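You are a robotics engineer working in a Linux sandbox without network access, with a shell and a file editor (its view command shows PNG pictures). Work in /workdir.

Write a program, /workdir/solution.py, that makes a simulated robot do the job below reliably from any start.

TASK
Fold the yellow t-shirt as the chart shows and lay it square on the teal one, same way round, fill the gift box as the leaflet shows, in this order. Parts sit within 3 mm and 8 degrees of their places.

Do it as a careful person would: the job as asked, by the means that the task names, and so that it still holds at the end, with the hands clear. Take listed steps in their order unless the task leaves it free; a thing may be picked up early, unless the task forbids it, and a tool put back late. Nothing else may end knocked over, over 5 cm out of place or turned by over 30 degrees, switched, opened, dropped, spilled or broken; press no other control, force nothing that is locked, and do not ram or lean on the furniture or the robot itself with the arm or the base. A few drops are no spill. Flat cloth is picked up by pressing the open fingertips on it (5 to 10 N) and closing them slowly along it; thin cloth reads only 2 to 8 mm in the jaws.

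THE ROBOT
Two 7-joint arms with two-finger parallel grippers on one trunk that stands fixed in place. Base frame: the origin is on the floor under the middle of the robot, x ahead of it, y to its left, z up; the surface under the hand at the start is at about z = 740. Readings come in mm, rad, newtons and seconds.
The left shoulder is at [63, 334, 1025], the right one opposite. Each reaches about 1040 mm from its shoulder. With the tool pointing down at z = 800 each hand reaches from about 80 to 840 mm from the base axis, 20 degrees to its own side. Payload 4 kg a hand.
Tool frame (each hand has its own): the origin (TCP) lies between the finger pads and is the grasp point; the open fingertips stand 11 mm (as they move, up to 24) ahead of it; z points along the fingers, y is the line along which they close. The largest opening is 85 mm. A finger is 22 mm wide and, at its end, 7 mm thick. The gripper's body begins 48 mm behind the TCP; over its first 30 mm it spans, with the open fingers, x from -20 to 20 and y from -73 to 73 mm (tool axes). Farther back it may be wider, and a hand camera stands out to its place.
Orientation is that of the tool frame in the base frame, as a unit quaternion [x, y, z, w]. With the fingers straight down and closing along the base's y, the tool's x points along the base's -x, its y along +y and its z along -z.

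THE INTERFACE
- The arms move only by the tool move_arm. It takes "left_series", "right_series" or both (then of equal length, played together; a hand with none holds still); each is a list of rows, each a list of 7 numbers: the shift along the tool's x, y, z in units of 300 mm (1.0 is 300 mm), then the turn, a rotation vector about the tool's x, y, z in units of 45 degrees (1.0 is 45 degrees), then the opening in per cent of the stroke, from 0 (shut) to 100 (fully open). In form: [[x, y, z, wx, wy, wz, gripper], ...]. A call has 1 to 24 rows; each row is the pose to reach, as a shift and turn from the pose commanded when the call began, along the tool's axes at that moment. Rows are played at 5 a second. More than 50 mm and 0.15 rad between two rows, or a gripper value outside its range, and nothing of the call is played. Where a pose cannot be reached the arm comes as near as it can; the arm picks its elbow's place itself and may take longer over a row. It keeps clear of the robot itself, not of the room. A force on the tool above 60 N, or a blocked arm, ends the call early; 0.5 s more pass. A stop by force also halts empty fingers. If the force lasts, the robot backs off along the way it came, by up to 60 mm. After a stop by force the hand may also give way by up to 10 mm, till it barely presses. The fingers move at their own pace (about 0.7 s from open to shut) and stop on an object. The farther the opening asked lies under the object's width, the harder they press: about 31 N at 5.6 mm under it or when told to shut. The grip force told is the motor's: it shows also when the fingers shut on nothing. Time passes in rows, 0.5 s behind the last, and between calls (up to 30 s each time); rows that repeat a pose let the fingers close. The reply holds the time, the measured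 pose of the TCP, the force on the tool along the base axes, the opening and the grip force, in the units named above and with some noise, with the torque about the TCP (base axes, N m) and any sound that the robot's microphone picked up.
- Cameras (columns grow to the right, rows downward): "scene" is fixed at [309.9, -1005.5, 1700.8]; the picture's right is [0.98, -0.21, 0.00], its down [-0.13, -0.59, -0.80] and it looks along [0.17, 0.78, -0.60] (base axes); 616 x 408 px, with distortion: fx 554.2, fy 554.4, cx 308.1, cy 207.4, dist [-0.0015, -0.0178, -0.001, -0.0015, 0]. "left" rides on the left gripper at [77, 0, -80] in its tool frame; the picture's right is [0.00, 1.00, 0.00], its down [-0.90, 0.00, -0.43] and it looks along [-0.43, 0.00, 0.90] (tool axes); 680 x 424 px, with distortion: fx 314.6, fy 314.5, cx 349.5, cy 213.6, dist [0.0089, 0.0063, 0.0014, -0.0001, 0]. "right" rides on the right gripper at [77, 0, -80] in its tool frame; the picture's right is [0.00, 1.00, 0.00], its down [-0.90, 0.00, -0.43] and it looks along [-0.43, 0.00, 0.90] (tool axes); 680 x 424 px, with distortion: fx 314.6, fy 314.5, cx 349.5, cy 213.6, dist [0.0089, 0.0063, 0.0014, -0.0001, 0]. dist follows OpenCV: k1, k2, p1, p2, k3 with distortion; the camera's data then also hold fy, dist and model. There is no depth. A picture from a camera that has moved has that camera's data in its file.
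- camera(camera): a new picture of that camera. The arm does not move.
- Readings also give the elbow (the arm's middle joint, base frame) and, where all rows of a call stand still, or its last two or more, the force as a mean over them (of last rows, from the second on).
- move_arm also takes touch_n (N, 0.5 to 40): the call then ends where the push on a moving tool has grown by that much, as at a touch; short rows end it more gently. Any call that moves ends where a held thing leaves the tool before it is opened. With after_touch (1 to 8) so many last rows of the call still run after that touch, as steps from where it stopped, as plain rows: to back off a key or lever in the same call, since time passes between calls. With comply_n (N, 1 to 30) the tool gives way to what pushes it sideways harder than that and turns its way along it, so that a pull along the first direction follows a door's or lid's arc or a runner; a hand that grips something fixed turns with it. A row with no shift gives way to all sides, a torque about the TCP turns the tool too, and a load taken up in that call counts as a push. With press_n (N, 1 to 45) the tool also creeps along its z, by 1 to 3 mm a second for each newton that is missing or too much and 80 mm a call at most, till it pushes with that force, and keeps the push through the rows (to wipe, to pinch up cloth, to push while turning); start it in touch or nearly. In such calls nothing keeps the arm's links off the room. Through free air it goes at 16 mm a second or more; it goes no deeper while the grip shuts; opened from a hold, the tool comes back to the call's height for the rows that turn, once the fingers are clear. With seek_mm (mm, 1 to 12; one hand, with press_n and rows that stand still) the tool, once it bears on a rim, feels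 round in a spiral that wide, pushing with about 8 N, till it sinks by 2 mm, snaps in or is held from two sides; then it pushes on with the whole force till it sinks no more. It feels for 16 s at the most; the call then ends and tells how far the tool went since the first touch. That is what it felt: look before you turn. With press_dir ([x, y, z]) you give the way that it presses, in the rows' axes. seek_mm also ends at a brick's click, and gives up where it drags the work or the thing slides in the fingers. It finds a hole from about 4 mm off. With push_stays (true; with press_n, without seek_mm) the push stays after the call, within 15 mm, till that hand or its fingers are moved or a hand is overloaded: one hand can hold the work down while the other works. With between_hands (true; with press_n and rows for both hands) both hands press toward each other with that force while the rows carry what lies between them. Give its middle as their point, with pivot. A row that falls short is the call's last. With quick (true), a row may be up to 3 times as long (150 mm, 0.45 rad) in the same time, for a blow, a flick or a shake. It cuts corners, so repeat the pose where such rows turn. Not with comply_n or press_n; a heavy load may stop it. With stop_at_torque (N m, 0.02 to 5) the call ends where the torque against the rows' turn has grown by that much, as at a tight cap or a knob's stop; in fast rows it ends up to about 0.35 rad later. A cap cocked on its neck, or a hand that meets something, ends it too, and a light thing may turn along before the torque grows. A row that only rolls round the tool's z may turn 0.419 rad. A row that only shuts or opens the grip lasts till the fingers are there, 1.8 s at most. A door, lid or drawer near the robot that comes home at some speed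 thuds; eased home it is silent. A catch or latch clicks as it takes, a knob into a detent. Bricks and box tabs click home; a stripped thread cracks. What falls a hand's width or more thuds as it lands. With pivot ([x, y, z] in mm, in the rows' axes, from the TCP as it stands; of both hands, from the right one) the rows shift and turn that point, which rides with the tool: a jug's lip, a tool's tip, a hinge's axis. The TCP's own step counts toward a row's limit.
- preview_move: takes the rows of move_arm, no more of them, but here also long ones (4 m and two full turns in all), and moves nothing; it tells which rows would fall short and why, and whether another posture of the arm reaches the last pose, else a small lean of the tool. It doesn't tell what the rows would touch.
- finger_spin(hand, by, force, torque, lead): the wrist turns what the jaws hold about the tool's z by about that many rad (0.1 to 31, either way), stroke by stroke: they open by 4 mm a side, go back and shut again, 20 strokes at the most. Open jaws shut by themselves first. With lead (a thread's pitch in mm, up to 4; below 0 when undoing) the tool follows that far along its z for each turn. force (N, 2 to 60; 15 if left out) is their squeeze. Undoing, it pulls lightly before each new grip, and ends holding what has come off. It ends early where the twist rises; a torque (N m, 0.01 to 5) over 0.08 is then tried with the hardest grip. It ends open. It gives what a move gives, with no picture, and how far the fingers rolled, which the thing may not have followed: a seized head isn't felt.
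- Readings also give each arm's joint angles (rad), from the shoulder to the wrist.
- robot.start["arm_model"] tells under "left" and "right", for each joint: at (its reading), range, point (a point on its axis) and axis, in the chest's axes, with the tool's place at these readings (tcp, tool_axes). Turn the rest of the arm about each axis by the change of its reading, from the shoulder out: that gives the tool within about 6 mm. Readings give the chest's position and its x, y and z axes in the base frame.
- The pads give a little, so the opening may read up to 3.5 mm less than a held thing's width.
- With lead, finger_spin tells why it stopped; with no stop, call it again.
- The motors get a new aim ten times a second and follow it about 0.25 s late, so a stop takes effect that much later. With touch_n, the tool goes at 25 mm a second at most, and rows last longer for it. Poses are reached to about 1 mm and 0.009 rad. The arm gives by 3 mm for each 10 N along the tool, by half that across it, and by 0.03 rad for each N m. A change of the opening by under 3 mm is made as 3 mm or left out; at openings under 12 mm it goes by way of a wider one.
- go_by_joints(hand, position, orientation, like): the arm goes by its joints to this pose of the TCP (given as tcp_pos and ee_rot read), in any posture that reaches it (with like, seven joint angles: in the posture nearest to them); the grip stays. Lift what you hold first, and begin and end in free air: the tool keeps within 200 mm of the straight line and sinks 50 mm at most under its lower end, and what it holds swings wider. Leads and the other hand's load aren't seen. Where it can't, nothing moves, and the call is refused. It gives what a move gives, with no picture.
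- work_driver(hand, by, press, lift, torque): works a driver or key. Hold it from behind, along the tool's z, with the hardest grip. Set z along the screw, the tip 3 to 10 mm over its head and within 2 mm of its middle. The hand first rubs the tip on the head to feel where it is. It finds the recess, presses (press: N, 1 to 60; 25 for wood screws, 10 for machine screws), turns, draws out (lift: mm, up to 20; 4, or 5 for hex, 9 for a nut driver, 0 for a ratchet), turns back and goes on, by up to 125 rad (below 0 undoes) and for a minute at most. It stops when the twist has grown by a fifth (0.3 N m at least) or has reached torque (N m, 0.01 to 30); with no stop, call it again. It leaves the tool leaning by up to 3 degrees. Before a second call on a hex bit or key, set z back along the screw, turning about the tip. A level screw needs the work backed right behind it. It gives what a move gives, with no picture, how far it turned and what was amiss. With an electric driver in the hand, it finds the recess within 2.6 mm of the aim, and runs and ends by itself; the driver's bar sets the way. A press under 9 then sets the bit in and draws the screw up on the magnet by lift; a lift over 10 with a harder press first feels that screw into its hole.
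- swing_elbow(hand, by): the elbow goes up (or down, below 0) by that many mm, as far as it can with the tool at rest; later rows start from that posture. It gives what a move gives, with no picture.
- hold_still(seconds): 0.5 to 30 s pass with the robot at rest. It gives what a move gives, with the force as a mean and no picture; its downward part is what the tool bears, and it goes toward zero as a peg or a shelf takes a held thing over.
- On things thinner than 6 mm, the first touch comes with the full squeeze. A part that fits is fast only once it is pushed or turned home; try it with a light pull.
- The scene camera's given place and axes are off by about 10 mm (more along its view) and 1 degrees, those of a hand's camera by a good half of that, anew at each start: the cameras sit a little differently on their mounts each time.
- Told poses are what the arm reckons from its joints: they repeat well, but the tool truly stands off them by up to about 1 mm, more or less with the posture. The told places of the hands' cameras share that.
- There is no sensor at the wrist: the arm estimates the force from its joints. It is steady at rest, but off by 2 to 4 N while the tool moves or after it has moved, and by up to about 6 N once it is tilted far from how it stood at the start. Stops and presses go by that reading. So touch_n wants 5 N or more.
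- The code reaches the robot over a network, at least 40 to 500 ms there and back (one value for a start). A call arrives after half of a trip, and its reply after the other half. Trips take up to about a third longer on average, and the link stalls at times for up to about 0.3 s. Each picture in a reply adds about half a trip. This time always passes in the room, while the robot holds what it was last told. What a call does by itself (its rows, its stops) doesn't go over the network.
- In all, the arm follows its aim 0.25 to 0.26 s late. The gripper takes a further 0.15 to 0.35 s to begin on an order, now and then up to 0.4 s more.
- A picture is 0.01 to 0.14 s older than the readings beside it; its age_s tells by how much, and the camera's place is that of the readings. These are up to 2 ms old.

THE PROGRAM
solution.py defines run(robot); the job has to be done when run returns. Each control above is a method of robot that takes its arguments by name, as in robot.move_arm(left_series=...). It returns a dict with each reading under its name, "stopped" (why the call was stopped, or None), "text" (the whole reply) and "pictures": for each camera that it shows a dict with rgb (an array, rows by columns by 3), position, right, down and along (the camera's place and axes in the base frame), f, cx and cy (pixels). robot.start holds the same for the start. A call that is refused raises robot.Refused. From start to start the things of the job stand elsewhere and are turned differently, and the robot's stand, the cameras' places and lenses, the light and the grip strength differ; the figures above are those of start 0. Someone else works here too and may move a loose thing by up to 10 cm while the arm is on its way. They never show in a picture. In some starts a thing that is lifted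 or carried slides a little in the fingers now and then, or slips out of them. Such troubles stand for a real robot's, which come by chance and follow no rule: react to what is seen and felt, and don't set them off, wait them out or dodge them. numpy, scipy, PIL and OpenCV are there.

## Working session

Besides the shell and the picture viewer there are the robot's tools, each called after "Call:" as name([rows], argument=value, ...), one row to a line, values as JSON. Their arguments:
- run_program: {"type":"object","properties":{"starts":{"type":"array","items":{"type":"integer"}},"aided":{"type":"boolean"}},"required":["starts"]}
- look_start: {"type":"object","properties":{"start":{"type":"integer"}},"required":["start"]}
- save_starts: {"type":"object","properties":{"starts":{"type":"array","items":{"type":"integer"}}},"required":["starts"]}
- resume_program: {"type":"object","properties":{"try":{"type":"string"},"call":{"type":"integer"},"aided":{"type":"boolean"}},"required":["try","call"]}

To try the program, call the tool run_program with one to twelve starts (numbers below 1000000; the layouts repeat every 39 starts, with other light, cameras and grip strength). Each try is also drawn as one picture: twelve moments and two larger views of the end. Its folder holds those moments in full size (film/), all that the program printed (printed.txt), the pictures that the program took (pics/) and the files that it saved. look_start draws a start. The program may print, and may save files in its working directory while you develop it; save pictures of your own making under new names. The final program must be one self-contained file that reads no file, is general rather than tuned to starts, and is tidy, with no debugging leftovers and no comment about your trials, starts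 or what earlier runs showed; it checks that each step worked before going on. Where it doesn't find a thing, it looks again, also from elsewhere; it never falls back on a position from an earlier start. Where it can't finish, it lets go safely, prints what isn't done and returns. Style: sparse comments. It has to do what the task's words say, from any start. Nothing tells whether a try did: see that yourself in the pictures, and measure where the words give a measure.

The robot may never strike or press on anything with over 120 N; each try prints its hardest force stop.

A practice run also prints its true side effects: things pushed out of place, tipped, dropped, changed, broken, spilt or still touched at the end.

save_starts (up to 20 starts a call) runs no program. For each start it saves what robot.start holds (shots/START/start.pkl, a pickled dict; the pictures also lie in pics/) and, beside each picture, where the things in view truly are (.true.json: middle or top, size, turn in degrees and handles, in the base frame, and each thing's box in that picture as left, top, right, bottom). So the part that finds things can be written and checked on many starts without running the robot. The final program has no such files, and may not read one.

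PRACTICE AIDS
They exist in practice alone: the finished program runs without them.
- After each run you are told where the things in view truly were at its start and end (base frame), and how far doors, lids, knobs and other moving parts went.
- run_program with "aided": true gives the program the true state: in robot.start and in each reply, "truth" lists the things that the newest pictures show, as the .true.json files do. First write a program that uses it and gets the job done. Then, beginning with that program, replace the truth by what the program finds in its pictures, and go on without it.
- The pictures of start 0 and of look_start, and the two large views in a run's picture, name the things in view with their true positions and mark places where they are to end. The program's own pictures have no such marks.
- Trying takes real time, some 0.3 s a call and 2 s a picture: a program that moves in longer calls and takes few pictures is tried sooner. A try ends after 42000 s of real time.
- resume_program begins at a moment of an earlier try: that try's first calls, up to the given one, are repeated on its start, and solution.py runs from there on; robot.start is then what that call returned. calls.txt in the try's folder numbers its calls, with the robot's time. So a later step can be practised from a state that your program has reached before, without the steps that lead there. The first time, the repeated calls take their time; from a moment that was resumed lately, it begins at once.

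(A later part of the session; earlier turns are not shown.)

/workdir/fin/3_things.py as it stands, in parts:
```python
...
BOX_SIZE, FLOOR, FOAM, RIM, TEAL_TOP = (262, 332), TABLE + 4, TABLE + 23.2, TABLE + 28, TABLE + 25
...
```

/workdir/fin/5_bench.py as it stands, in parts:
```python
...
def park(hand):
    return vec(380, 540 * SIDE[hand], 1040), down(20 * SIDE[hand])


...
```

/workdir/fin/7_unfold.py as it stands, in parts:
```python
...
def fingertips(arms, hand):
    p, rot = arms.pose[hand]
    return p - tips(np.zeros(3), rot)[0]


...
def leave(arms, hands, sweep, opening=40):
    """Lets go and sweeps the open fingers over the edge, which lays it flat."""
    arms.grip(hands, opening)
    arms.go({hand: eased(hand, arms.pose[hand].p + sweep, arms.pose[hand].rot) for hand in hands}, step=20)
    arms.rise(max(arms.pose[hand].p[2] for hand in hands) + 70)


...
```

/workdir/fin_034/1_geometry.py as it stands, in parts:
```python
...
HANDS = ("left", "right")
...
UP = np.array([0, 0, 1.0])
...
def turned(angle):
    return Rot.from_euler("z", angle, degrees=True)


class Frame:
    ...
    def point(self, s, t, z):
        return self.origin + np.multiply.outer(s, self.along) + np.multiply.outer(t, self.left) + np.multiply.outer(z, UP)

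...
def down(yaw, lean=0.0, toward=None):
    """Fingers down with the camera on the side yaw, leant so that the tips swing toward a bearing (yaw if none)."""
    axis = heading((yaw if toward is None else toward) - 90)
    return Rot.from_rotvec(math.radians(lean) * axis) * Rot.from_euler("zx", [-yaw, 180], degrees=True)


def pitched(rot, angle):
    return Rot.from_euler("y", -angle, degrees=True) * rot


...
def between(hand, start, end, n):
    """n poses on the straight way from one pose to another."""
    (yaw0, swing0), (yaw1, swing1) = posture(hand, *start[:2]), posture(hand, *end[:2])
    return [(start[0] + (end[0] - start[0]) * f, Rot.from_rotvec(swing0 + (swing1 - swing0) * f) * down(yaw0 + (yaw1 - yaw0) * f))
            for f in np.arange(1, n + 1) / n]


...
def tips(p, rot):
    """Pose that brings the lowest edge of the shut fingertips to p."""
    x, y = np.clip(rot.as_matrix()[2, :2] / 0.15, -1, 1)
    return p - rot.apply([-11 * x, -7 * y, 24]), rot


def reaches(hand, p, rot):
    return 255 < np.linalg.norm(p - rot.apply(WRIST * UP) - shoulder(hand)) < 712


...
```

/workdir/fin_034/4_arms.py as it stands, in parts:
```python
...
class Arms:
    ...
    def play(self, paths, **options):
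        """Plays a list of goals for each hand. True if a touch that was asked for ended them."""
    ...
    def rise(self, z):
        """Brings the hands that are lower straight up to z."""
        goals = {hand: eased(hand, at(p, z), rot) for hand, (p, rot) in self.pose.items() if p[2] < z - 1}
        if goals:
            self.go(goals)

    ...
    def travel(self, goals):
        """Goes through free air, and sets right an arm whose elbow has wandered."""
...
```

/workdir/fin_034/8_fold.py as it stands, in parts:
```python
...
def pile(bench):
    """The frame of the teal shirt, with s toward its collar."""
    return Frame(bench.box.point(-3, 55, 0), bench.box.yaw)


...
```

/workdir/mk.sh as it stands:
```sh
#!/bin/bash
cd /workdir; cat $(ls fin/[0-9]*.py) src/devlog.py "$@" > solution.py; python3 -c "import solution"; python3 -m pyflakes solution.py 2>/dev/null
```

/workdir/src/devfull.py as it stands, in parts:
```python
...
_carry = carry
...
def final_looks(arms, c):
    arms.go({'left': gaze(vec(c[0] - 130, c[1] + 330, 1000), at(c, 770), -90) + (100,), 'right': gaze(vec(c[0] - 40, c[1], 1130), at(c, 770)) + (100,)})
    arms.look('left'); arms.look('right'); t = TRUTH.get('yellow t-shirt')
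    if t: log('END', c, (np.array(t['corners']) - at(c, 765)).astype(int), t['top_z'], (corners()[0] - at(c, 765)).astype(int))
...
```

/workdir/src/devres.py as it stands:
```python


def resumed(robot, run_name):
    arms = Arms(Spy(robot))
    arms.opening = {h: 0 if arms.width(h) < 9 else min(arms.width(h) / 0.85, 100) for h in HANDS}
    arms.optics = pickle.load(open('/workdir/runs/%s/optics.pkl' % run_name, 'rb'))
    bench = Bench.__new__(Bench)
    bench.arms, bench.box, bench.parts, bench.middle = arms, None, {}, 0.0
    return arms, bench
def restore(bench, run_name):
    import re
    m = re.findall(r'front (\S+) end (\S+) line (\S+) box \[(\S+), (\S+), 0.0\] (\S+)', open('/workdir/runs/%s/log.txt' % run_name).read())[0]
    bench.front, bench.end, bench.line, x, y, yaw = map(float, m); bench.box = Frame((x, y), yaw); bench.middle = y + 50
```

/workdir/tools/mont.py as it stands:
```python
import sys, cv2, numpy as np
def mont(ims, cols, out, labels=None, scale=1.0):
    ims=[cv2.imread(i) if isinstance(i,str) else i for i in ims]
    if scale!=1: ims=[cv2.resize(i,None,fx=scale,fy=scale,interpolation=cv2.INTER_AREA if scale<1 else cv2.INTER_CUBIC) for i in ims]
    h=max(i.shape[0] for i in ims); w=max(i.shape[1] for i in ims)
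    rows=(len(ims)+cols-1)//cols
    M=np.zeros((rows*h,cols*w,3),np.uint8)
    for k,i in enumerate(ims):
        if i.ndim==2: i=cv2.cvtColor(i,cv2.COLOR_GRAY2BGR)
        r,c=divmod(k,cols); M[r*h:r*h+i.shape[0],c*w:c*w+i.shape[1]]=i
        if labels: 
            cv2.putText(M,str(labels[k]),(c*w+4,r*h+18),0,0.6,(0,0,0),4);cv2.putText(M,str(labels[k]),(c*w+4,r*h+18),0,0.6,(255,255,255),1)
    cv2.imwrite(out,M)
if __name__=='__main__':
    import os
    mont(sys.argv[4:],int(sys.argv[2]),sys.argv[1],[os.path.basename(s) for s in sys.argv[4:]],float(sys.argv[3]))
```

```bash
cd /workdir && grep -v find_part runs/039_start54/log.txt | cut -c1-190; rm -f view/a.png; python3 tools/cap.py 039_start54 3 0.7 survey overlook pinch
```

```text
1 t285 r867 move run:1651<<module>:75 | l [654.3, 92.5, 1074.1] F[1, 0, -1] w17.3 g0 e1328 | r [654.0, -43.1, 1074.0] F[0, 0, -1] w17.3 g0 e1299
2 t286 r872 move put_down:1177<run:1651 | l [654.3, 92.5, 1074.1] F[1, 0, -1] w38.4 g0 e1328 | r [653.9, -43.1, 1074.1] F[0, 0, -1] w38.1 g0 e1299
3 t290 r874 move travel:586<survey:648 | l [519.0, 186.7, 1274.6] F[-1, 0, 0] w84.7 g0 e1438 | r [519.8, -146.4, 1276.5] F[0, -2, -2] w85.3 g0 e1432
4 t290 r875 came survey:649<clear_table:861 left
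5 t290 r875 came survey:649<clear_table:861 right
    find_box [668.0, -31.0, 0.0] -0.07
front 190.0 end 690.0 line 332.02 box [668.0, -31.0, 0.0] -0.07
6 t294 r878 move travel:586<overlook:1048 | l [429.5, 333.5, 1266.5] F[-1, -1, 0] w84.7 g0 e1445 | r [410.1, -69.0, 1039.2] F[1, 0, -1] w85.3 g0 e1417
7 t296 r880 go_b home:578<travel:591 | r [410.3, -68.3, 1040.1] F[2, -1, -2] w85.3 g0 e1424
8 t296 r880 came overlook:1049<find_shirt:1397 left
9 t298 r881 move travel:586<overlook:1048 | l [525.5, 57.7, 1263.4] F[-1, -1, 0] w84.7 g0 e1426 | r [410.3, -340.6, 1040.8] F[1, 0, -2] w85.3 g0 e1443
10 t298 r882 came overlook:1049<find_shirt:1398 left
11 t302 r884 move travel:586<take_off_box:1410 | l [378.8, 540.5, 1034.4] F[0, -1, -1] w84.7 g0 e1433
12 t306 r885 go_b home:578<travel:591 | l [380.3, 540.4, 1039.7] F[-2, 0, 0] w84.7 g0 e1438
13 preview every row is in reach
    choose ('right', 3, 0, 0)
14 t309 r890 move pinch:1135<take_off_box:1411 | r [665.6, 24.4, 837.8] F[0, 0, 0] w59.2 g0 e1182
15 t309 r890 came <genexpr>:1136<pinch:1136 right
    change 0.0
16 t310 r900 move nip:1122<pinch:1138 | r [665.9, 24.2, 796.4] F[-1, -2, 6] w59.5 g1 e1171
17 t313 r941 move nip:1127<pinch:1138 | r [666.6, 23.2, 800.1] F[0, -3, 7] w9.5 g20 e1175
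18 t313 r959 move nip:1128<pinch:1138 | r [665.5, 23.5, 801.5] F[2, -1, 2] w9.2 g19 e1176
19 t317 r1006 move rise:571<take_off_box:1412 | l [380.1, 540.0, 1199.4] F[-1, 1, -1] w84.7 g0 e1439 | r [665.2, 23.5, 1199.0] F[0, 0, 0] w8.5 g19 e1352
20 t318 r1022 move put_down:1177<take_off_box:1413 | l [380.0, 539.9, 1200.4] F[-1, 1, -2] w38.8 g0 e1439
21 t320 r1042 move travel:586<put_down:1180 | l [379.7, 539.5, 1039.9] F[0, 0, 2] w38.8 g0 e1438
22 t322 r1080 move put_down:1183<take_off_box:1413 | r [570.3, 261.5, 1200.3] F[-1, 0, -2] w7.1 g16 e1347
23 t325 r1132 move put_down:1183<take_off_box:1413 | r [360.9, 261.3, 790.4] F[1, -1, 2] w7.1 g15 e1220
24 t327 r1165 move leave:1167<put_down:1184 | r [360.4, 262.4, 790.5] F[0, -2, 1] w34.0 g0 e1220
25 t328 r1177 move leave:1168<put_down:1184 | r [360.2, 262.1, 789.6] F[0, -3, 1] w34.0 g0 e1219
26 t329 r1190 move rise:571<leave:1169 | r [359.5, 262.0, 859.7] F[0, 0, -1] w34.3 g0 e1246
27 t332 r1202 move travel:586<overlook:1048 | l [430.9, 331.8, 1270.2] F[-1, 0, 1] w85.3 g0 e1445 | r [410.0, -68.9, 1039.9] F[0, -1, 0] w85.3 g0 e1425
28 t332 r1203 came overlook:1049<find_shirt:1397 left
29 t334 r1204 move travel:586<overlook:1048 | l [341.7, 260.7, 985.3] F[0, 0, 0] w85.3 g0 e1442 | r [409.6, -139.1, 1040.0] F[0, 2, -1] w85.3 g0 e1435
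30 t336 r1205 go_b home:578<travel:591 | l [341.9, 260.9, 985.4] F[0, 0, 1] w85.3 g0 e1443
31 t336 r1206 came overlook:1049<spread:1443 left
```

View /workdir/view/a.png

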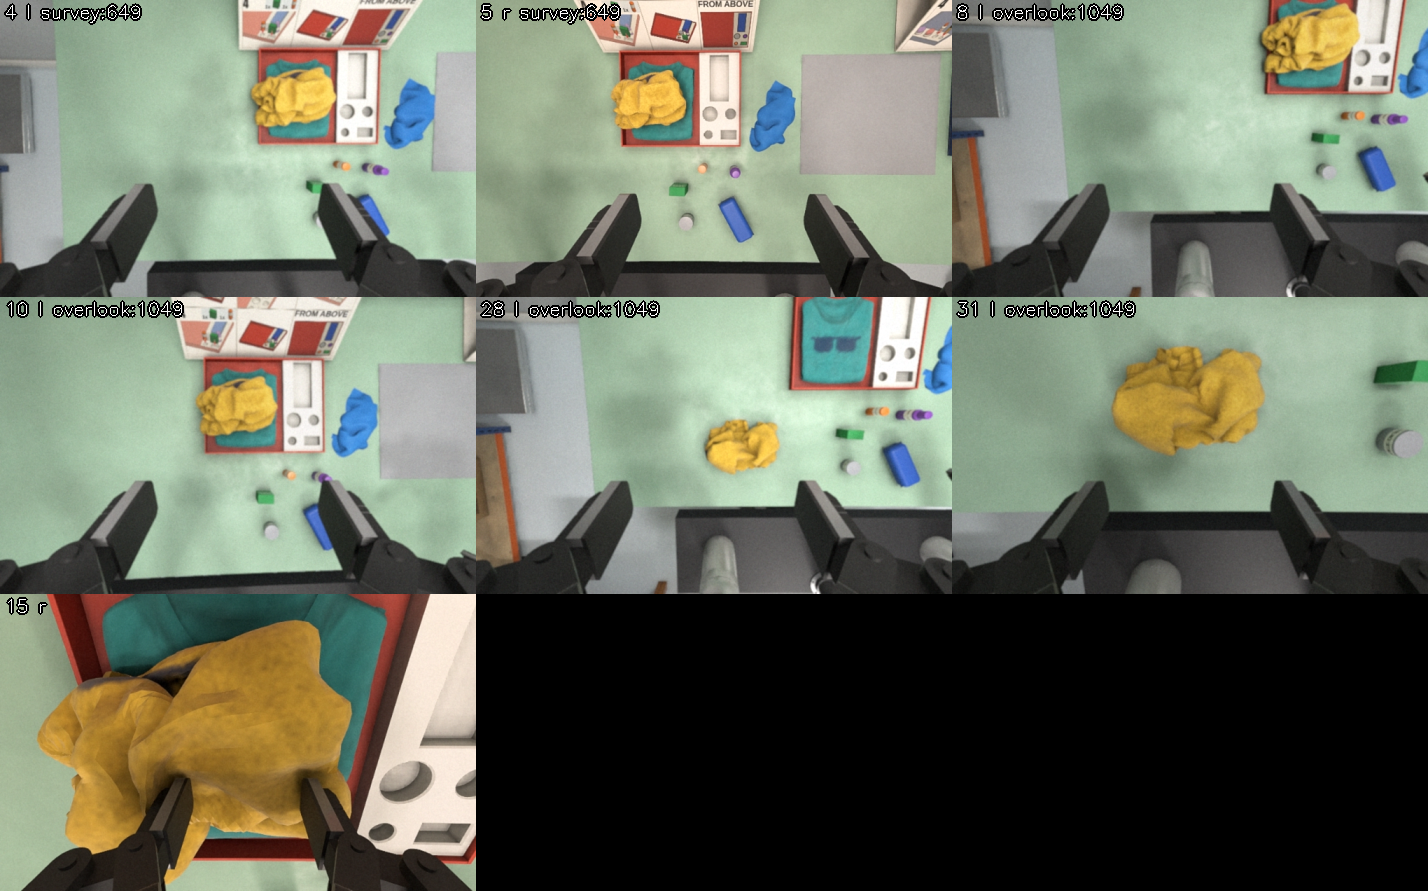

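```bash
cd /workdir && cat > src/d40.py <<'E'
MAX_TIME[0] = 6000
def run(robot):
    arms, bench = resumed(robot, '034_start54'); restore(bench, '034_start54')
    teal, length = pile(bench), 213
    middle, held = np.mean([fingertips(arms, hand) for hand in HANDS], 0), dict(arms.pose)
    def bring(p, **options):
        for pitch in range(0, 80, 2):
            turn = pitched(turned(0), pitch)
            goals = {hand: (p + turn.apply(held[hand].p - middle), turn * held[hand].rot) for hand in HANDS}
            if all(reaches(hand, *goal) for hand, goal in goals.items()):
                break
        _carry(arms, goals, **options)
    bring(teal.point(130, 0, TEAL_TOP + length - 5), wait=3)
    for f in (0.5, 1):
        bring(teal.point(130 - 213 * f, 0, TEAL_TOP + length - 5 - (length - 35) * f), step=25)
    leave(arms, HANDS, 6 * UP - 45 * teal.along)
    final_looks(arms, teal.origin)
    arms.travel({'left': park('left')})
    for s in (50, 10, -30, -80):
        for t in (40, -40):
            arms.play({'right': [(*pose, 45) for pose in between('right', arms.pose['right'], tips(teal.point(s, t, TEAL_TOP + 55), down(0)), 12 if s == 50 and t > 0 else 2)]
                       + [(*tips(teal.point(s, t, TEAL_TOP + z), down(0)), 45) for z in (30, 12, 12, 35, 55)]})
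    arms.rise(950)
    final_looks(arms, teal.origin)
E
./mk.sh src/devfull.py src/devres.py src/d40.py
```

```text
(no output)
```

Call:
resume_program(try="034_start54", call=166, aided=true)

```text
start 54: the program crashed; ended at 308 s after 12 calls; force stops 0; side effects: none; picture: runs/040_start54/film.png
truly, at the start (base frame, mm): yellow t-shirt middle [596.0, 487.0, 761.0], its own corners (two of the hem, then the upper outer ends) [[562.0, 500.0, 750.0], [589.0, 494.0, 741.0], [591.0, 431.0, 741.0], [556.0, 576.0, 741.0]], the middle of its top edge [650.0, 512.0, 743.0], 23% lying open; small glasses case middle [424.0, 112.0, 759.0], turned 122.0 degrees; strap tin middle [324.0, -43.0, 757.0], turned 92.0 degrees; lens mist bottle middle [471.0, -179.0, 783.0], turned -168.0 degrees; sun stick middle [480.0, -92.0, 771.0], turned -97.0 degrees; wipes box middle [490.0, 307.0, 770.0], turned 41.0 degrees; gift box middle [670.0, -30.0, 754.0], turned -90.0 degrees; folded teal t-shirt middle [667.0, 25.0, 754.0], turned -90.0 degrees; blue cloth middle [616.0, -292.0, 762.0], its own corners [[629.0, -345.0, 740.0], [728.0, -297.0, 740.0], [671.0, -346.0, 771.0], [580.0, -225.0, 740.0]], 20% lying open; gift box leaflet middle [901.0, -20.0, 873.0], turned -90.0 degrees
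truly, at the end (base frame, mm): yellow t-shirt middle [653.0, 28.0, 782.0], its own corners (two of the hem, then the upper outer ends) [[726.0, 68.0, 769.0], [740.0, -9.0, 771.0], [663.0, -9.0, 774.0], [673.0, 100.0, 790.0]], the middle of its top edge [774.0, 15.0, 766.0], 27% lying open; small glasses case middle [331.0, -184.0, 759.0], turned 118.0 degrees; strap tin middle [324.0, -43.0, 757.0], turned 92.0 degrees; lens mist bottle middle [471.0, -179.0, 783.0], turned -168.0 degrees; sun stick middle [480.0, -92.0, 771.0], turned -97.0 degrees; wipes box middle [420.0, -25.0, 770.0], turned 88.0 degrees; folded teal t-shirt middle [667.0, 25.0, 754.0], turned -90.0 degrees; gift box middle [670.0, -30.0, 754.0], turned -90.0 degrees; gift box leaflet middle [901.0, -20.0, 873.0], turned -90.0 degrees; blue cloth middle [616.0, -292.0, 762.0], its own corners [[629.0, -345.0, 740.0], [728.0, -297.0, 740.0], [671.0, -346.0, 771.0], [580.0, -225.0, 740.0]], 20% lying open
Traceback (most recent call last):
  File "solution.py", line 1667, in run
    arms.play({'right': [(*pose, 45) for pose in between('right', arms.pose['right'], tips(teal.point(s, t, TEAL_TOP + 55), down(0)), 12 if s == 50 and t > 0 else 2)]
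    ~~~~~~~~~^^^^^^^^^^^^^^^^^^^^^^^^^^^^^^^^^^^^^^^^^^^^^^^^^^^^^^^^^^^^^^^^^^^^^^^^^^^^^^^^^^^^^^^^^^^^^^^^^^^^^^^^^^^^^^^^^^^^^^^^^^^^^^^^^^^^^^^^^^^^^^^^^^^^^^^^^
  File "solution.py", line 542, in play
    raise Fault(trouble)
<run_path>.Fault: a pose was out of reach
```

```bash
cd /workdir && cut -c1-190 runs/040_start54/log.txt; rm -f view/a.png; python3 tools/cap.py 040_start54 2 1 final_looks
```

```text
1 t286 r71 move carry:1161<bring:1658 | l [790.6, 92.0, 998.9] F[0, 0, 0] w6.1 g16 e1283 | r [789.4, -42.8, 998.2] F[1, 0, -1] w6.8 g16 e1255
2 t288 r90 move carry:1161<bring:1658 | l [692.5, 91.0, 910.4] F[1, 1, 0] w6.1 g16 e1277 | r [691.5, -42.8, 910.7] F[1, -1, -1] w6.8 g16 e1245
3 t290 r122 move carry:1161<bring:1658 | l [586.4, 90.5, 820.9] F[0, 0, 1] w6.1 g16 e1314 | r [585.0, -42.3, 820.5] F[1, -2, -1] w6.8 g16 e1283
4 t292 r137 move leave:1167<run:1662 | l [586.5, 90.5, 821.0] F[0, 0, 1] w34.0 g0 e1314 | r [585.0, -42.3, 820.5] F[1, -2, -1] w34.0 g0 e1283
5 t293 r147 move leave:1168<run:1662 | l [540.9, 90.1, 826.5] F[1, 0, -1] w34.0 g0 e1340 | r [540.3, -42.6, 826.5] F[2, -2, -2] w34.0 g0 e1310
6 t294 r151 move rise:571<leave:1169 | l [540.5, 91.0, 897.0] F[0, 0, 0] w34.0 g0 e1367 | r [539.9, -42.3, 897.3] F[1, 1, 0] w34.0 g0 e1338
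7 t299 r154 move final_looks:1621<run:1663 | l [577.0, 301.0, 904.9] F[0, 0, 0] w85.3 g0 e1257 | r [584.4, 21.6, 1021.8] F[0, -1, -1] w85.3 g0 e1375
8 t300 r155 move final_looks:1621<run:1663 | l [578.6, 309.6, 904.7] F[-2, -1, 2] w85.3 g0 e1243 | r [585.4, 24.1, 1026.1] F[0, -1, -3] w85.3 g0 e1374
9 t300 r155 came final_looks:1622<run:1663 left
10 t300 r156 came final_looks:1622<run:1663 right
END [666.3, 24.6, 0.0] [[97, -89, 4], [106, 78, 5], [-104, 77, 24], [-102, -80, 21]] 809.0 [[59, 43, 4], [73, -33, 6], [-3, -33, 9], [6, 75, 25], [107, -9, 1]]
11 t305 r158 move travel:586<run:1664 | l [379.2, 539.5, 1035.3] F[0, 0, 0] w85.3 g0 e1437
12 t308 r160 move run:1667<<module>:75 | r [690.3, 56.4, 879.4] F[0, -3, 0] w38.1 g0 e1124 !! right hand out of reach, approached as far as the arm can: row 10 (row 10: joint 4 at its end (1
```

View /workdir/view/a.png

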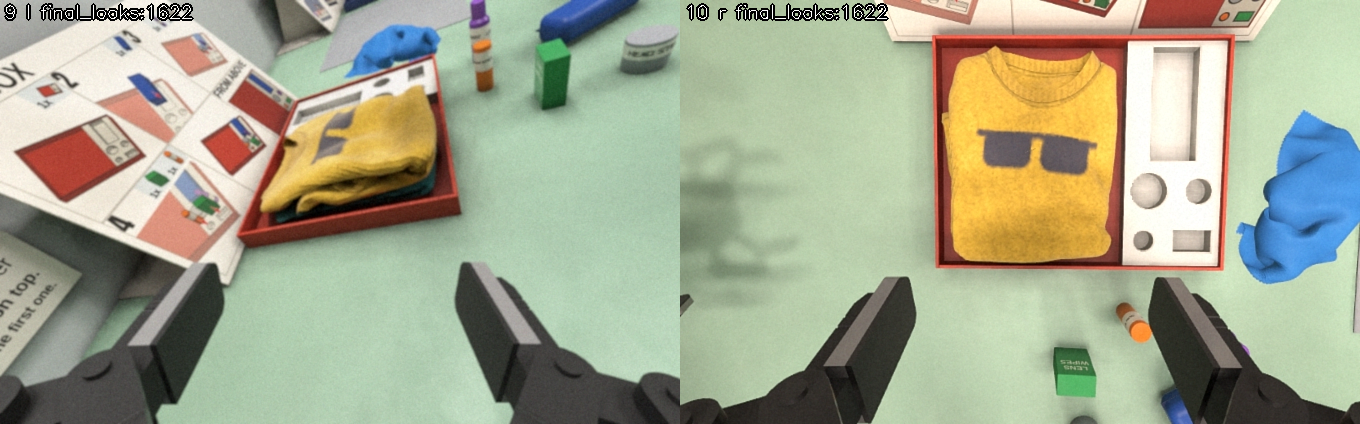

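```bash
cd /workdir && sed -i 's/, down(0))/, down(15, 24))/g' src/d40.py && ./mk.sh src/devfull.py src/devres.py src/d40.py
```

```text
(no output)
```

Call:
resume_program(try="034_start54", call=166, aided=true)

```text
start 54: the program ran to its end; ended at 329 s after 23 calls; force stops 0; side effects: none; picture: runs/041_start54/film.png
truly, at the start (base frame, mm): yellow t-shirt middle [596.0, 487.0, 761.0], its own corners (two of the hem, then the upper outer ends) [[562.0, 500.0, 750.0], [589.0, 494.0, 741.0], [591.0, 431.0, 741.0], [556.0, 576.0, 741.0]], the middle of its top edge [650.0, 512.0, 743.0], 23% lying open; small glasses case middle [424.0, 112.0, 759.0], turned 122.0 degrees; strap tin middle [324.0, -43.0, 757.0], turned 92.0 degrees; lens mist bottle middle [471.0, -179.0, 783.0], turned -168.0 degrees; sun stick middle [480.0, -92.0, 771.0], turned -97.0 degrees; wipes box middle [490.0, 307.0, 770.0], turned 41.0 degrees; gift box middle [670.0, -30.0, 754.0], turned -90.0 degrees; folded teal t-shirt middle [667.0, 25.0, 754.0], turned -90.0 degrees; blue cloth middle [616.0, -292.0, 762.0], its own corners [[629.0, -345.0, 740.0], [728.0, -297.0, 740.0], [671.0, -346.0, 771.0], [580.0, -225.0, 740.0]], 20% lying open; gift box leaflet middle [901.0, -20.0, 873.0], turned -90.0 degrees
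truly, at the end (base frame, mm): yellow t-shirt middle [653.0, 28.0, 779.0], its own corners (two of the hem, then the upper outer ends) [[729.0, 69.0, 766.0], [742.0, -8.0, 772.0], [665.0, -10.0, 773.0], [674.0, 100.0, 788.0]], the middle of its top edge [777.0, 15.0, 766.0], 28% lying open; small glasses case middle [331.0, -184.0, 759.0], turned 118.0 degrees; strap tin middle [324.0, -43.0, 757.0], turned 92.0 degrees; lens mist bottle middle [471.0, -179.0, 783.0], turned -168.0 degrees; sun stick middle [480.0, -92.0, 771.0], turned -97.0 degrees; wipes box middle [420.0, -25.0, 770.0], turned 88.0 degrees; folded teal t-shirt middle [667.0, 25.0, 754.0], turned -90.0 degrees; gift box middle [670.0, -30.0, 754.0], turned -90.0 degrees; gift box leaflet middle [901.0, -20.0, 873.0], turned -90.0 degrees; blue cloth middle [616.0, -292.0, 762.0], its own corners [[629.0, -345.0, 740.0], [728.0, -297.0, 740.0], [671.0, -346.0, 771.0], [580.0, -225.0, 740.0]], 20% lying open
```

```bash
cd /workdir && grep -E 'END|!!' runs/041_start54/log.txt | cut -c1-190; rm -f view/a.png; python3 tools/cap.py 041_start54 2 1 final_looks
```

```text
END [666.3, 24.6, 0.0] [[97, -89, 4], [106, 78, 5], [-104, 77, 24], [-102, -80, 21]] 809.0 [[59, 43, 4], [73, -33, 6], [-3, -33, 9], [6, 75, 25], [107, -9, 1]]
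END [666.3, 24.6, 0.0] [[101, -89, 3], [107, 79, 5], [-106, 81, 20], [-104, -80, 17]] 804.0 [[62, 44, 1], [75, -32, 7], [-1, -34, 8], [7, 75, 23], [110, -9, 1]]
```

View /workdir/view/a.png

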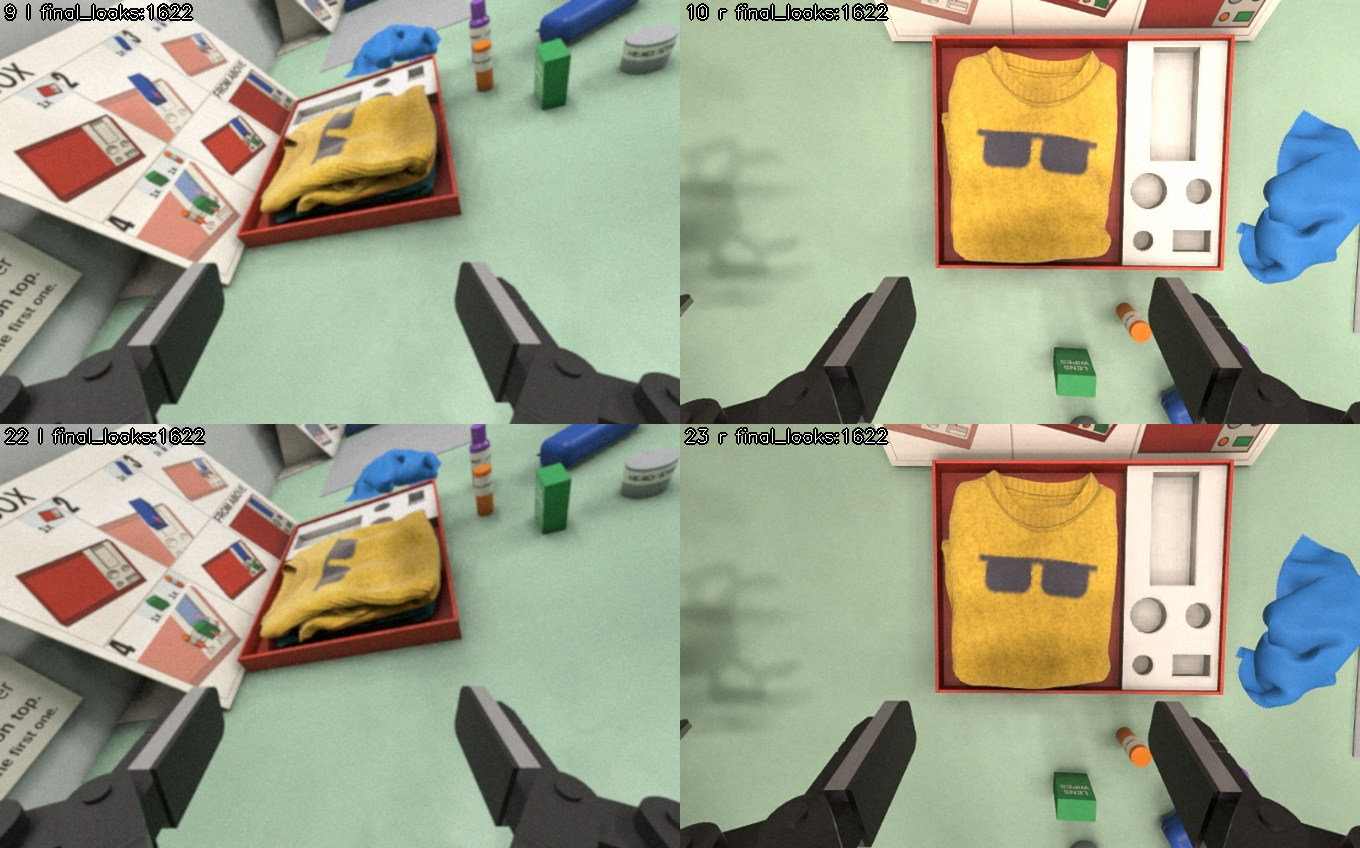

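```bash
cd /workdir && ls && wc -l fin/*.py && cat mk.sh && cat src/d40.py && cat src/devfull.py && cat src/devres.py
```

```text
build.sh
data
fin
fin_034
mk.sh
pics
runs
shots
solution.py
src
start0
tools
view
  166 fin/1_geometry.py
  136 fin/2_vision.py
  194 fin/3_things.py
  104 fin/4_arms.py
  341 fin/5_bench.py
   93 fin/6_shirt.py
  229 fin/7_unfold.py
  126 fin/8_fold.py
  131 fin/9_run.py
 1520 total
#!/bin/bash
cd /workdir; cat $(ls fin/[0-9]*.py) src/devlog.py "$@" > solution.py; python3 -c "import solution"; python3 -m pyflakes solution.py 2>/dev/null
MAX_TIME[0] = 6000
def run(robot):
    arms, bench = resumed(robot, '034_start54'); restore(bench, '034_start54')
    teal, length = pile(bench), 213
    middle, held = np.mean([fingertips(arms, hand) for hand in HANDS], 0), dict(arms.pose)
    def bring(p, **options):
        for pitch in range(0, 80, 2):
            turn = pitched(turned(0), pitch)
            goals = {hand: (p + turn.apply(held[hand].p - middle), turn * held[hand].rot) for hand in HANDS}
            if all(reaches(hand, *goal) for hand, goal in goals.items()):
                break
        _carry(arms, goals, **options)
    bring(teal.point(130, 0, TEAL_TOP + length - 5), wait=3)
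    for f in (0.5, 1):
        bring(teal.point(130 - 213 * f, 0, TEAL_TOP + length - 5 - (length - 35) * f), step=25)
    leave(arms, HANDS, 6 * UP - 45 * teal.along)
    final_looks(arms, teal.origin)
    arms.travel({'left': park('left')})
    for s in (50, 10, -30, -80):
        for t in (40, -40):
            arms.play({'right': [(*pose, 45) for pose in between('right', arms.pose['right'], tips(teal.point(s, t, TEAL_TOP + 55), down(15, 24)), 12 if s == 50 and t > 0 else 2)]
                       + [(*tips(teal.point(s, t, TEAL_TOP + z), down(15, 24)), 45) for z in (30, 12, 12, 35, 55)]})
    arms.rise(950)
    final_looks(arms, teal.origin)


def corners():
    t = TRUTH.get('yellow t-shirt')
    return (np.array(t['own_corners'] + [t['neck']]).astype(int), t['top_z'], t['lies_open']) if t else (np.zeros((5, 3)),)
traced('crease', lambda r, *a: (r,))
traced('lowest_tip', lambda r, *a: (r, corners()[0][1:3]))
traced('choose', lambda r, *a: [(h, round(p.cost), round(posture(h, p.grip.p, p.grip.rot)[0]), round(math.degrees(np.linalg.norm(posture(h, p.grip.p, p.grip.rot)[1])))) for h, p in r.items()])
traced('overhang', lambda r, *a: (r,))
traced('seated', lambda r, *a: (r,))
_change = Outline.change
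def _ch(self, view, p):
    r = _change(self, view, p); log('    change', r); return r
Outline.change = _ch
def profile(o):
    try:
        log('   sides', [[round(o.side(k, s)) for k in (1, -1)] for s in (-170, -100, -30, 100, 180) if s < o.end(1)], 'ends', o.edge[:, 0].min(), o.end(1), 'area', int(o.mask.sum()), o.origin, o.yaw, *corners())
    except Fault: log('   sides ?')
def before(name):
    f = globals()[name]
    def wrapped(bench, o, *a):
        log('STEP', name, 'call', CALLS[0]); profile(o); return f(bench, o, *a)
    globals()[name] = wrapped
for _n in ('lay_by_hem', 'fold_side', 'fold_hem', 'turn_over'): before(_n)
_carry = carry
def carry(arms, goals, **o):
    _carry(arms, goals, **o)
    if 'turn_over' in __import__('sys')._getframe(2).f_code.co_name and o.get('wait'):
        arms.robot.camera(camera='scene'); log('   hang', *corners())
def final_looks(arms, c):
    arms.go({'left': gaze(vec(c[0] - 130, c[1] + 330, 1000), at(c, 770), -90) + (100,), 'right': gaze(vec(c[0] - 40, c[1], 1130), at(c, 770)) + (100,)})
    arms.look('left'); arms.look('right'); t = TRUTH.get('yellow t-shirt')
    if t: log('END', c, (np.array(t['corners']) - at(c, 765)).astype(int), t['top_z'], (corners()[0] - at(c, 765)).astype(int))
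_overhang = overhang
def overhang(bench):
    final_looks(bench.arms, pile(bench).origin); return _overhang(bench)
_clear = clear_table
def clear_table(bench):
    pickle.dump(bench.arms.optics, open('optics.pkl', 'wb')); _clear(bench)
    log('front', bench.front, 'end', bench.end, 'line', bench.line, 'box', bench.box.origin, bench.box.yaw)
_run = run
def run(robot):
    _run(Spy(robot))


def resumed(robot, run_name):
    arms = Arms(Spy(robot))
    arms.opening = {h: 0 if arms.width(h) < 9 else min(arms.width(h) / 0.85, 100) for h in HANDS}
    arms.optics = pickle.load(open('/workdir/runs/%s/optics.pkl' % run_name, 'rb'))
    bench = Bench.__new__(Bench)
    bench.arms, bench.box, bench.parts, bench.middle = arms, None, {}, 0.0
    return arms, bench
def restore(bench, run_name):
    import re
    m = re.findall(r'front (\S+) end (\S+) line (\S+) box \[(\S+), (\S+), 0.0\] (\S+)', open('/workdir/runs/%s/log.txt' % run_name).read())[0]
    bench.front, bench.end, bench.line, x, y, yaw = map(float, m); bench.box = Frame((x, y), yaw); bench.middle = y + 50
```

```bash
cd /workdir && cat fin/1_*.py fin/2_*.py
```

```text
"""Folds the yellow t-shirt onto the teal one, then fills the gift box. Lengths are in mm, angles in degrees."""
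import itertools
import math
from collections import namedtuple

import cv2
import numpy as np
from scipy.ndimage import map_coordinates, uniform_filter1d
from scipy.optimize import least_squares, minimize
from scipy.spatial import cKDTree
from scipy.spatial.transform import Rotation as Rot

HANDS = ("left", "right")
SIDE = {"left": 1, "right": -1}
TABLE = 740.0
UPPER_ARM, FOREARM, WRIST = 421.0, 314.0, 310.0
CAMERA_AT = np.array([76.5, 0, -80.6])
CAMERA_AXES = np.array([[0, 1, 0], [-0.9026, 0, -0.4305], [-0.4305, 0, 0.9026]])
UP = np.array([0, 0, 1.0])
Pose = namedtuple("Pose", "p rot")


class Fault(Exception):
    """A step did not go as planned."""


class Missed(Fault):
    """A grip on the shirt failed before anything was moved, so the step can be tried again."""


# Geometry

def vec(*values):
    return np.array(values, float)


def at(xy, z):
    return vec(xy[0], xy[1], z)


def unit(v):
    return np.asarray(v, float) / np.linalg.norm(v)


def bearing(v):
    return math.degrees(math.atan2(v[1], v[0]))


def heading(angle):
    return vec(math.cos(math.radians(angle)), math.sin(math.radians(angle)), 0)


def wrap(angle, period=360):
    return (angle + period / 2) % period - period / 2


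def turned(angle):
    return Rot.from_euler("z", angle, degrees=True)


class Frame:
    """A frame on the table: s runs along the bearing yaw, t to its left."""

    def __init__(self, origin, yaw):
        self.origin, self.yaw = at(origin, 0), yaw
        self.along, self.left = heading(yaw), heading(yaw + 90)

    def point(self, s, t, z):
        return self.origin + np.multiply.outer(s, self.along) + np.multiply.outer(t, self.left) + np.multiply.outer(z, UP)

    def local(self, points):
        return (points - self.origin) @ np.array([self.along, self.left]).T


def shoulder(hand):
    return vec(60, 330 * SIDE[hand], 1025)


def outward(hand, p):
    return bearing(p - shoulder(hand))


def down(yaw, lean=0.0, toward=None):
    """Fingers down with the camera on the side yaw, leant so that the tips swing toward a bearing (yaw if none)."""
    axis = heading((yaw if toward is None else toward) - 90)
    return Rot.from_rotvec(math.radians(lean) * axis) * Rot.from_euler("zx", [-yaw, 180], degrees=True)


def pitched(rot, angle):
    return Rot.from_euler("y", -angle, degrees=True) * rot


def posture(hand, p, rot):
    """Yaw, counted without passing the end of the wrist's travel, and the rotation vector of the lean."""
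    z = rot.apply(UP)
    swing = vec(z[1], -z[0], 0) * math.acos(np.clip(-z[2], -1, 1)) / max(math.hypot(z[0], z[1]), 1e-9)
    out = outward(hand, p)
    return out + wrap(bearing((Rot.from_rotvec(-swing) * rot).apply([1, 0, 0])) - out), swing


def between(hand, start, end, n):
    """n poses on the straight way from one pose to another."""
    (yaw0, swing0), (yaw1, swing1) = posture(hand, *start[:2]), posture(hand, *end[:2])
    return [(start[0] + (end[0] - start[0]) * f, Rot.from_rotvec(swing0 + (swing1 - swing0) * f) * down(yaw0 + (yaw1 - yaw0) * f))
            for f in np.arange(1, n + 1) / n]


def gaze(eye, target, yaw=0.0):
    """Pose that puts the hand's camera at eye and the target in the part of its picture that the fingers leave free."""
    along = unit(target - eye)
    right = unit(np.cross(along, heading(yaw) + 0.3 * UP))
    rot = Rot.from_matrix(np.array([right, np.cross(along, right), along]).T @ CAMERA_AXES) * Rot.from_euler("y", -10, degrees=True)
    return eye - rot.apply(CAMERA_AT), rot


def tips(p, rot):
    """Pose that brings the lowest edge of the shut fingertips to p."""
    x, y = np.clip(rot.as_matrix()[2, :2] / 0.15, -1, 1)
    return p - rot.apply([-11 * x, -7 * y, 24]), rot


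def reaches(hand, p, rot):
    return 255 < np.linalg.norm(p - rot.apply(WRIST * UP) - shoulder(hand)) < 712


def planar_joints(hand, p, lean):
    """Shoulder, elbow and wrist angles (rad) with the elbow up and the tool leant away from the shoulder."""
    d, lean = p - shoulder(hand), math.radians(lean)
    u, v = math.hypot(d[0], d[1]) - WRIST * math.sin(lean), d[2] + WRIST * math.cos(lean)
    elbow = math.acos(np.clip((u * u + v * v - UPPER_ARM ** 2 - FOREARM ** 2) / (2 * UPPER_ARM * FOREARM), -1, 1))
    upper = math.atan2(u, v) - math.atan2(FOREARM * math.sin(elbow), UPPER_ARM + FOREARM * math.cos(elbow))
    return upper, elbow, math.pi - lean - upper - elbow


def easy(hand, p, yaw):
    """The most upright orientation in which the hand reaches p with ease."""
    for lean in sorted(range(-40, 110, 2), key=abs):
        _, elbow, wrist = planar_joints(hand, p, lean)
        if 0.5 < elbow < 2.35 and abs(wrist) < 1.85:
            return down(yaw, lean, outward(hand, p))
    raise Fault("a place is out of reach")


def eased(hand, p, rot):
    """The pose, pitched forward or back as little as brings it within reach."""
    for pitch in sorted(range(-30, 62, 2), key=abs):
        if reaches(hand, p, pitched(rot, pitch)):
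            return p, pitched(rot, pitch)
    return p, easy(hand, p, posture(hand, p, rot)[0])


def links(hand, p, rot):
    """Points along the arm with its elbow up, and the arm's radius at each."""
    top, wrist = shoulder(hand), p - rot.apply(WRIST * UP)
    d, u = min(np.linalg.norm(wrist - top), UPPER_ARM + FOREARM), unit(wrist - top)
    ahead = (d * d + UPPER_ARM ** 2 - FOREARM ** 2) / (2 * d)
    elbow = top + u * ahead + unit(UP - u * u[2]) * math.sqrt(max(UPPER_ARM ** 2 - ahead ** 2, 0))
    arm = [np.linspace(top, elbow, 9), np.linspace(elbow, wrist, 7), np.linspace(wrist, p - rot.apply(110 * UP), 5)]
    gripper = p + rot.apply([(0, 40, -60), (0, -40, -60), (75, 25, -85), (75, -25, -85), (0, 0, 0)])
    return np.vstack(arm + [gripper]), np.repeat([55, 45, 25], [16, 5, 5])


def gap(left, right):
    """Clearance between the arms in these two poses."""
    (a, radius_a), (b, radius_b) = links("left", *left[:2]), links("right", *right[:2])
    return (np.linalg.norm(a[:, None] - b, axis=2) - radius_a[:, None] - radius_b).min()


# Pictures

YELLOW, TEAL, RED = (-76, 13), (183, 15), (-12, 16)  # hue and its tolerance
TABLE_TINT = vec(-0.13, -0.13)


def ramp(x, zero, one):
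    return np.clip((x - zero) / (one - zero), 0, 1).astype(np.float32)


def blobs(mask, least):
    """Masks of the connected patches of at least this many pixels, the largest first."""
    _, labels, stats, _ = cv2.connectedComponentsWithStats(mask.astype(np.uint8))
    areas = stats[1:, cv2.CC_STAT_AREA]
    return [labels == k + 1 for k in np.argsort(-areas) if areas[k] >= least]


def morph(mask, operation, size):
    return cv2.morphologyEx(mask.astype(np.uint8), operation, cv2.getStructuringElement(cv2.MORPH_ELLIPSE, (size, size)))


class View:
    """A picture with its camera. mount corrects the camera's told place, cast its colours."""

    def __init__(self, picture, mount=np.zeros(6), cast=np.zeros(2)):
        self.rgb = np.ascontiguousarray(picture["rgb"])
        self.told_eye = np.array(picture["position"], float)
        self.told_axes = np.array([picture["right"], picture["down"], picture["along"]], float)
        self.correct(mount)
        self.K = np.array([[picture["f"], 0, picture["cx"]], [0, picture.get("fy", picture["f"]), picture["cy"]], [0, 0, 1.0]])
        self.dist = np.array(picture.get("dist", np.zeros(5)), float)
        self.grey = cv2.cvtColor(self.rgb, cv2.COLOR_RGB2GRAY).astype(np.float32)
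        light = np.log(cv2.GaussianBlur(self.rgb.astype(np.float32), (0, 0), 0.8) + 4)
        self.tint = (light[..., ::2] - light[..., 1:2] - cast).astype(np.float32)

    def correct(self, mount):
        self.eye = self.told_eye + mount[3:] @ self.told_axes
        self.axes = Rot.from_rotvec(mount[:3]).as_matrix().T @ self.told_axes
        return self

    def project(self, points):
        c = (np.asarray(points, float) - self.eye) @ self.axes.T
        z = np.where(c[..., 2] > 1, c[..., 2], np.nan)
        x, y = c[..., 0] / z, c[..., 1] / z
        r2 = np.where(x * x + y * y < 3.5, x * x + y * y, np.nan)
        k1, k2, p1, p2, k3 = self.dist
        gain = 1 + r2 * (k1 + r2 * (k2 + r2 * k3))
        u = x * gain + 2 * p1 * x * y + p2 * (r2 + 2 * x * x)
        v = y * gain + p1 * (r2 + 2 * y * y) + 2 * p2 * x * y
        return np.nan_to_num(np.stack([u, v], -1) * self.K.diagonal()[:2] + self.K[:2, 2], nan=-1e4)

    def rays(self, pixels):
        flat = cv2.undistortPoints(np.asarray(pixels, float).reshape(-1, 1, 2), self.K, self.dist).reshape(-1, 2)
        return np.c_[flat, np.ones(len(flat))] @ self.axes

    def on_plane(self, pixels, z):
        d = self.rays(pixels)
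        return self.eye + d * ((z - self.eye[2]) / d[:, 2])[:, None]

    def sample(self, image, points):
        """The image's values at a grid of points in space; 0 outside the picture."""
        uv = self.project(points).astype(np.float32)
        return cv2.remap(image, uv[..., 0], uv[..., 1], cv2.INTER_LINEAR)

    def colour(self, hue, tolerance):
        """How well each pixel matches a strong colour, from 0 to 1."""
        strength, angle = cv2.cartToPolar(self.tint[..., 0].copy(), self.tint[..., 1].copy(), angleInDegrees=True)
        return ramp(strength, 0.3, 0.5) * ramp(np.abs(wrap(angle - hue)), tolerance + 3, tolerance - 3)

    def neutral(self):
        tint = cv2.GaussianBlur(self.tint, (0, 0), 0.8)
        return ramp(tint.sum(2), -0.19, -0.09) * ramp(np.linalg.norm(tint, axis=2), 0.26, 0.18)

    def table(self):
        return ramp(np.linalg.norm(cv2.GaussianBlur(self.tint, (0, 0), 1.2) - TABLE_TINT, axis=2), 0.14, 0.08)

    def clear(self):
        """1 where the open fingers leave the view free."""
        mask = np.ones(self.grey.shape, np.float32)
        for k in (1, -1):
            shape = vec((100, 35), (175, 35), (360, 190), (360, 230), (125, 230), (100, 100)) * (k, 1) + self.K[:2, 2]
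            cv2.fillPoly(mask, [shape.astype(np.int32)], 0)
        return mask


def colour_cast(view):
    """The camera's colour cast, from a picture that mostly shows the table."""
    tints = view.tint[20:280:2, 120:560:2].reshape(-1, 2)
    middle = vec(-0.15, -0.16)
    for reach in (0.15, 0.08, 0.05):
        middle = np.median(tints[np.argsort(np.linalg.norm(tints - middle, axis=1))[:int(reach * 4 * len(tints))]], 0)
    return middle - TABLE_TINT


def edge_near(image, spots, across, reach):
    """Where the image rises most steeply along each direction within reach of its spot, and by how much a pixel."""
    steps = np.arange(-reach - 0.5, reach + 0.51, 0.1)
    where = spots[:, None] + across[:, None] * steps[:, None]
    profile = map_coordinates(image, [where[..., 1], where[..., 0]], order=3, mode="nearest")
    rise = profile[:, 10:] - profile[:, :-10]
    return spots + across * steps[5:-5][rise.argmax(1)][:, None], rise.max(1)


def edge_normals(spots, along, bright):
    across = (along - spots)[:, ::-1] * (1, -1)
    return across * (np.sign(np.sum(across * (bright - spots), 1)) / (np.linalg.norm(across, axis=1) + 1e-9))[:, None]


def mount_error(pictures):
    """How a hand's camera sits off its told mount, from the edges of the open finger pads in its pictures."""
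    view, grey = View(pictures[0]), np.mean([View(picture).grey for picture in pictures], 0)
    view.told_eye, view.told_axes = CAMERA_AT, CAMERA_AXES
    edges = (((6, 42.5, 11), (-5, 42.5, 11), (0, 0, 1), 10), ((-11.1, 42.5, 4), (-11.1, 42.5, -20), (-1, 0, 0), 14),
             ((11, 48.9, -4), (11, 48.9, -24), (0, -1, 0), 12), ((11, 44.8, -26.5), (11, 48, -26.5), (0, 0, 1), 6))
    spots, along, bright = np.array([np.array([p, p + unit(np.subtract(b, a)), p + n]) * (1, k, 1) for k in (1, -1)
                                     for a, b, n, count in edges for p in np.linspace(a, b, count)]).transpose(1, 0, 2)

    def seen(mount, points=spots):
        return view.correct(mount).project(points)

    mount = np.zeros(6)
    across = edge_normals(seen(mount), seen(mount, along), seen(mount, bright))
    gy, gx = np.gradient(cv2.GaussianBlur(np.log(grey + 20), (0, 0), 2))
    steps = np.arange(-12, 12.1, 0.75)
    shifts = np.array(list(itertools.product(steps, steps, 2 * steps)))
    c = (spots - CAMERA_AT) @ CAMERA_AXES.T - shifts[:, None]
    u, v = (np.rint(c[..., i] / c[..., 2] * view.K[i, i] + view.K[i, 2]).astype(int).clip(0, grey.shape[1 - i] - 1) for i in (0, 1))
    mount[3:] = shifts[np.minimum(gx[v, u] * across[:, 0] + gy[v, u] * across[:, 1], 0.1).sum(1).argmax()]
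    sharp, spread = cv2.GaussianBlur(grey, (0, 0), 0.8), vec(0.007, 0.007, 0.007, 4, 4, 8)
    for reach in (4, 2.5, 2):
        hits, rise = edge_near(sharp, seen(mount), across, reach)
        mount = least_squares(lambda m: np.r_[np.sum((seen(m) - hits) * across, 1) * (rise > 2), 0.15 * m / spread],
                              mount, loss="cauchy", f_scale=0.3, x_scale=spread).x
    return mount
```

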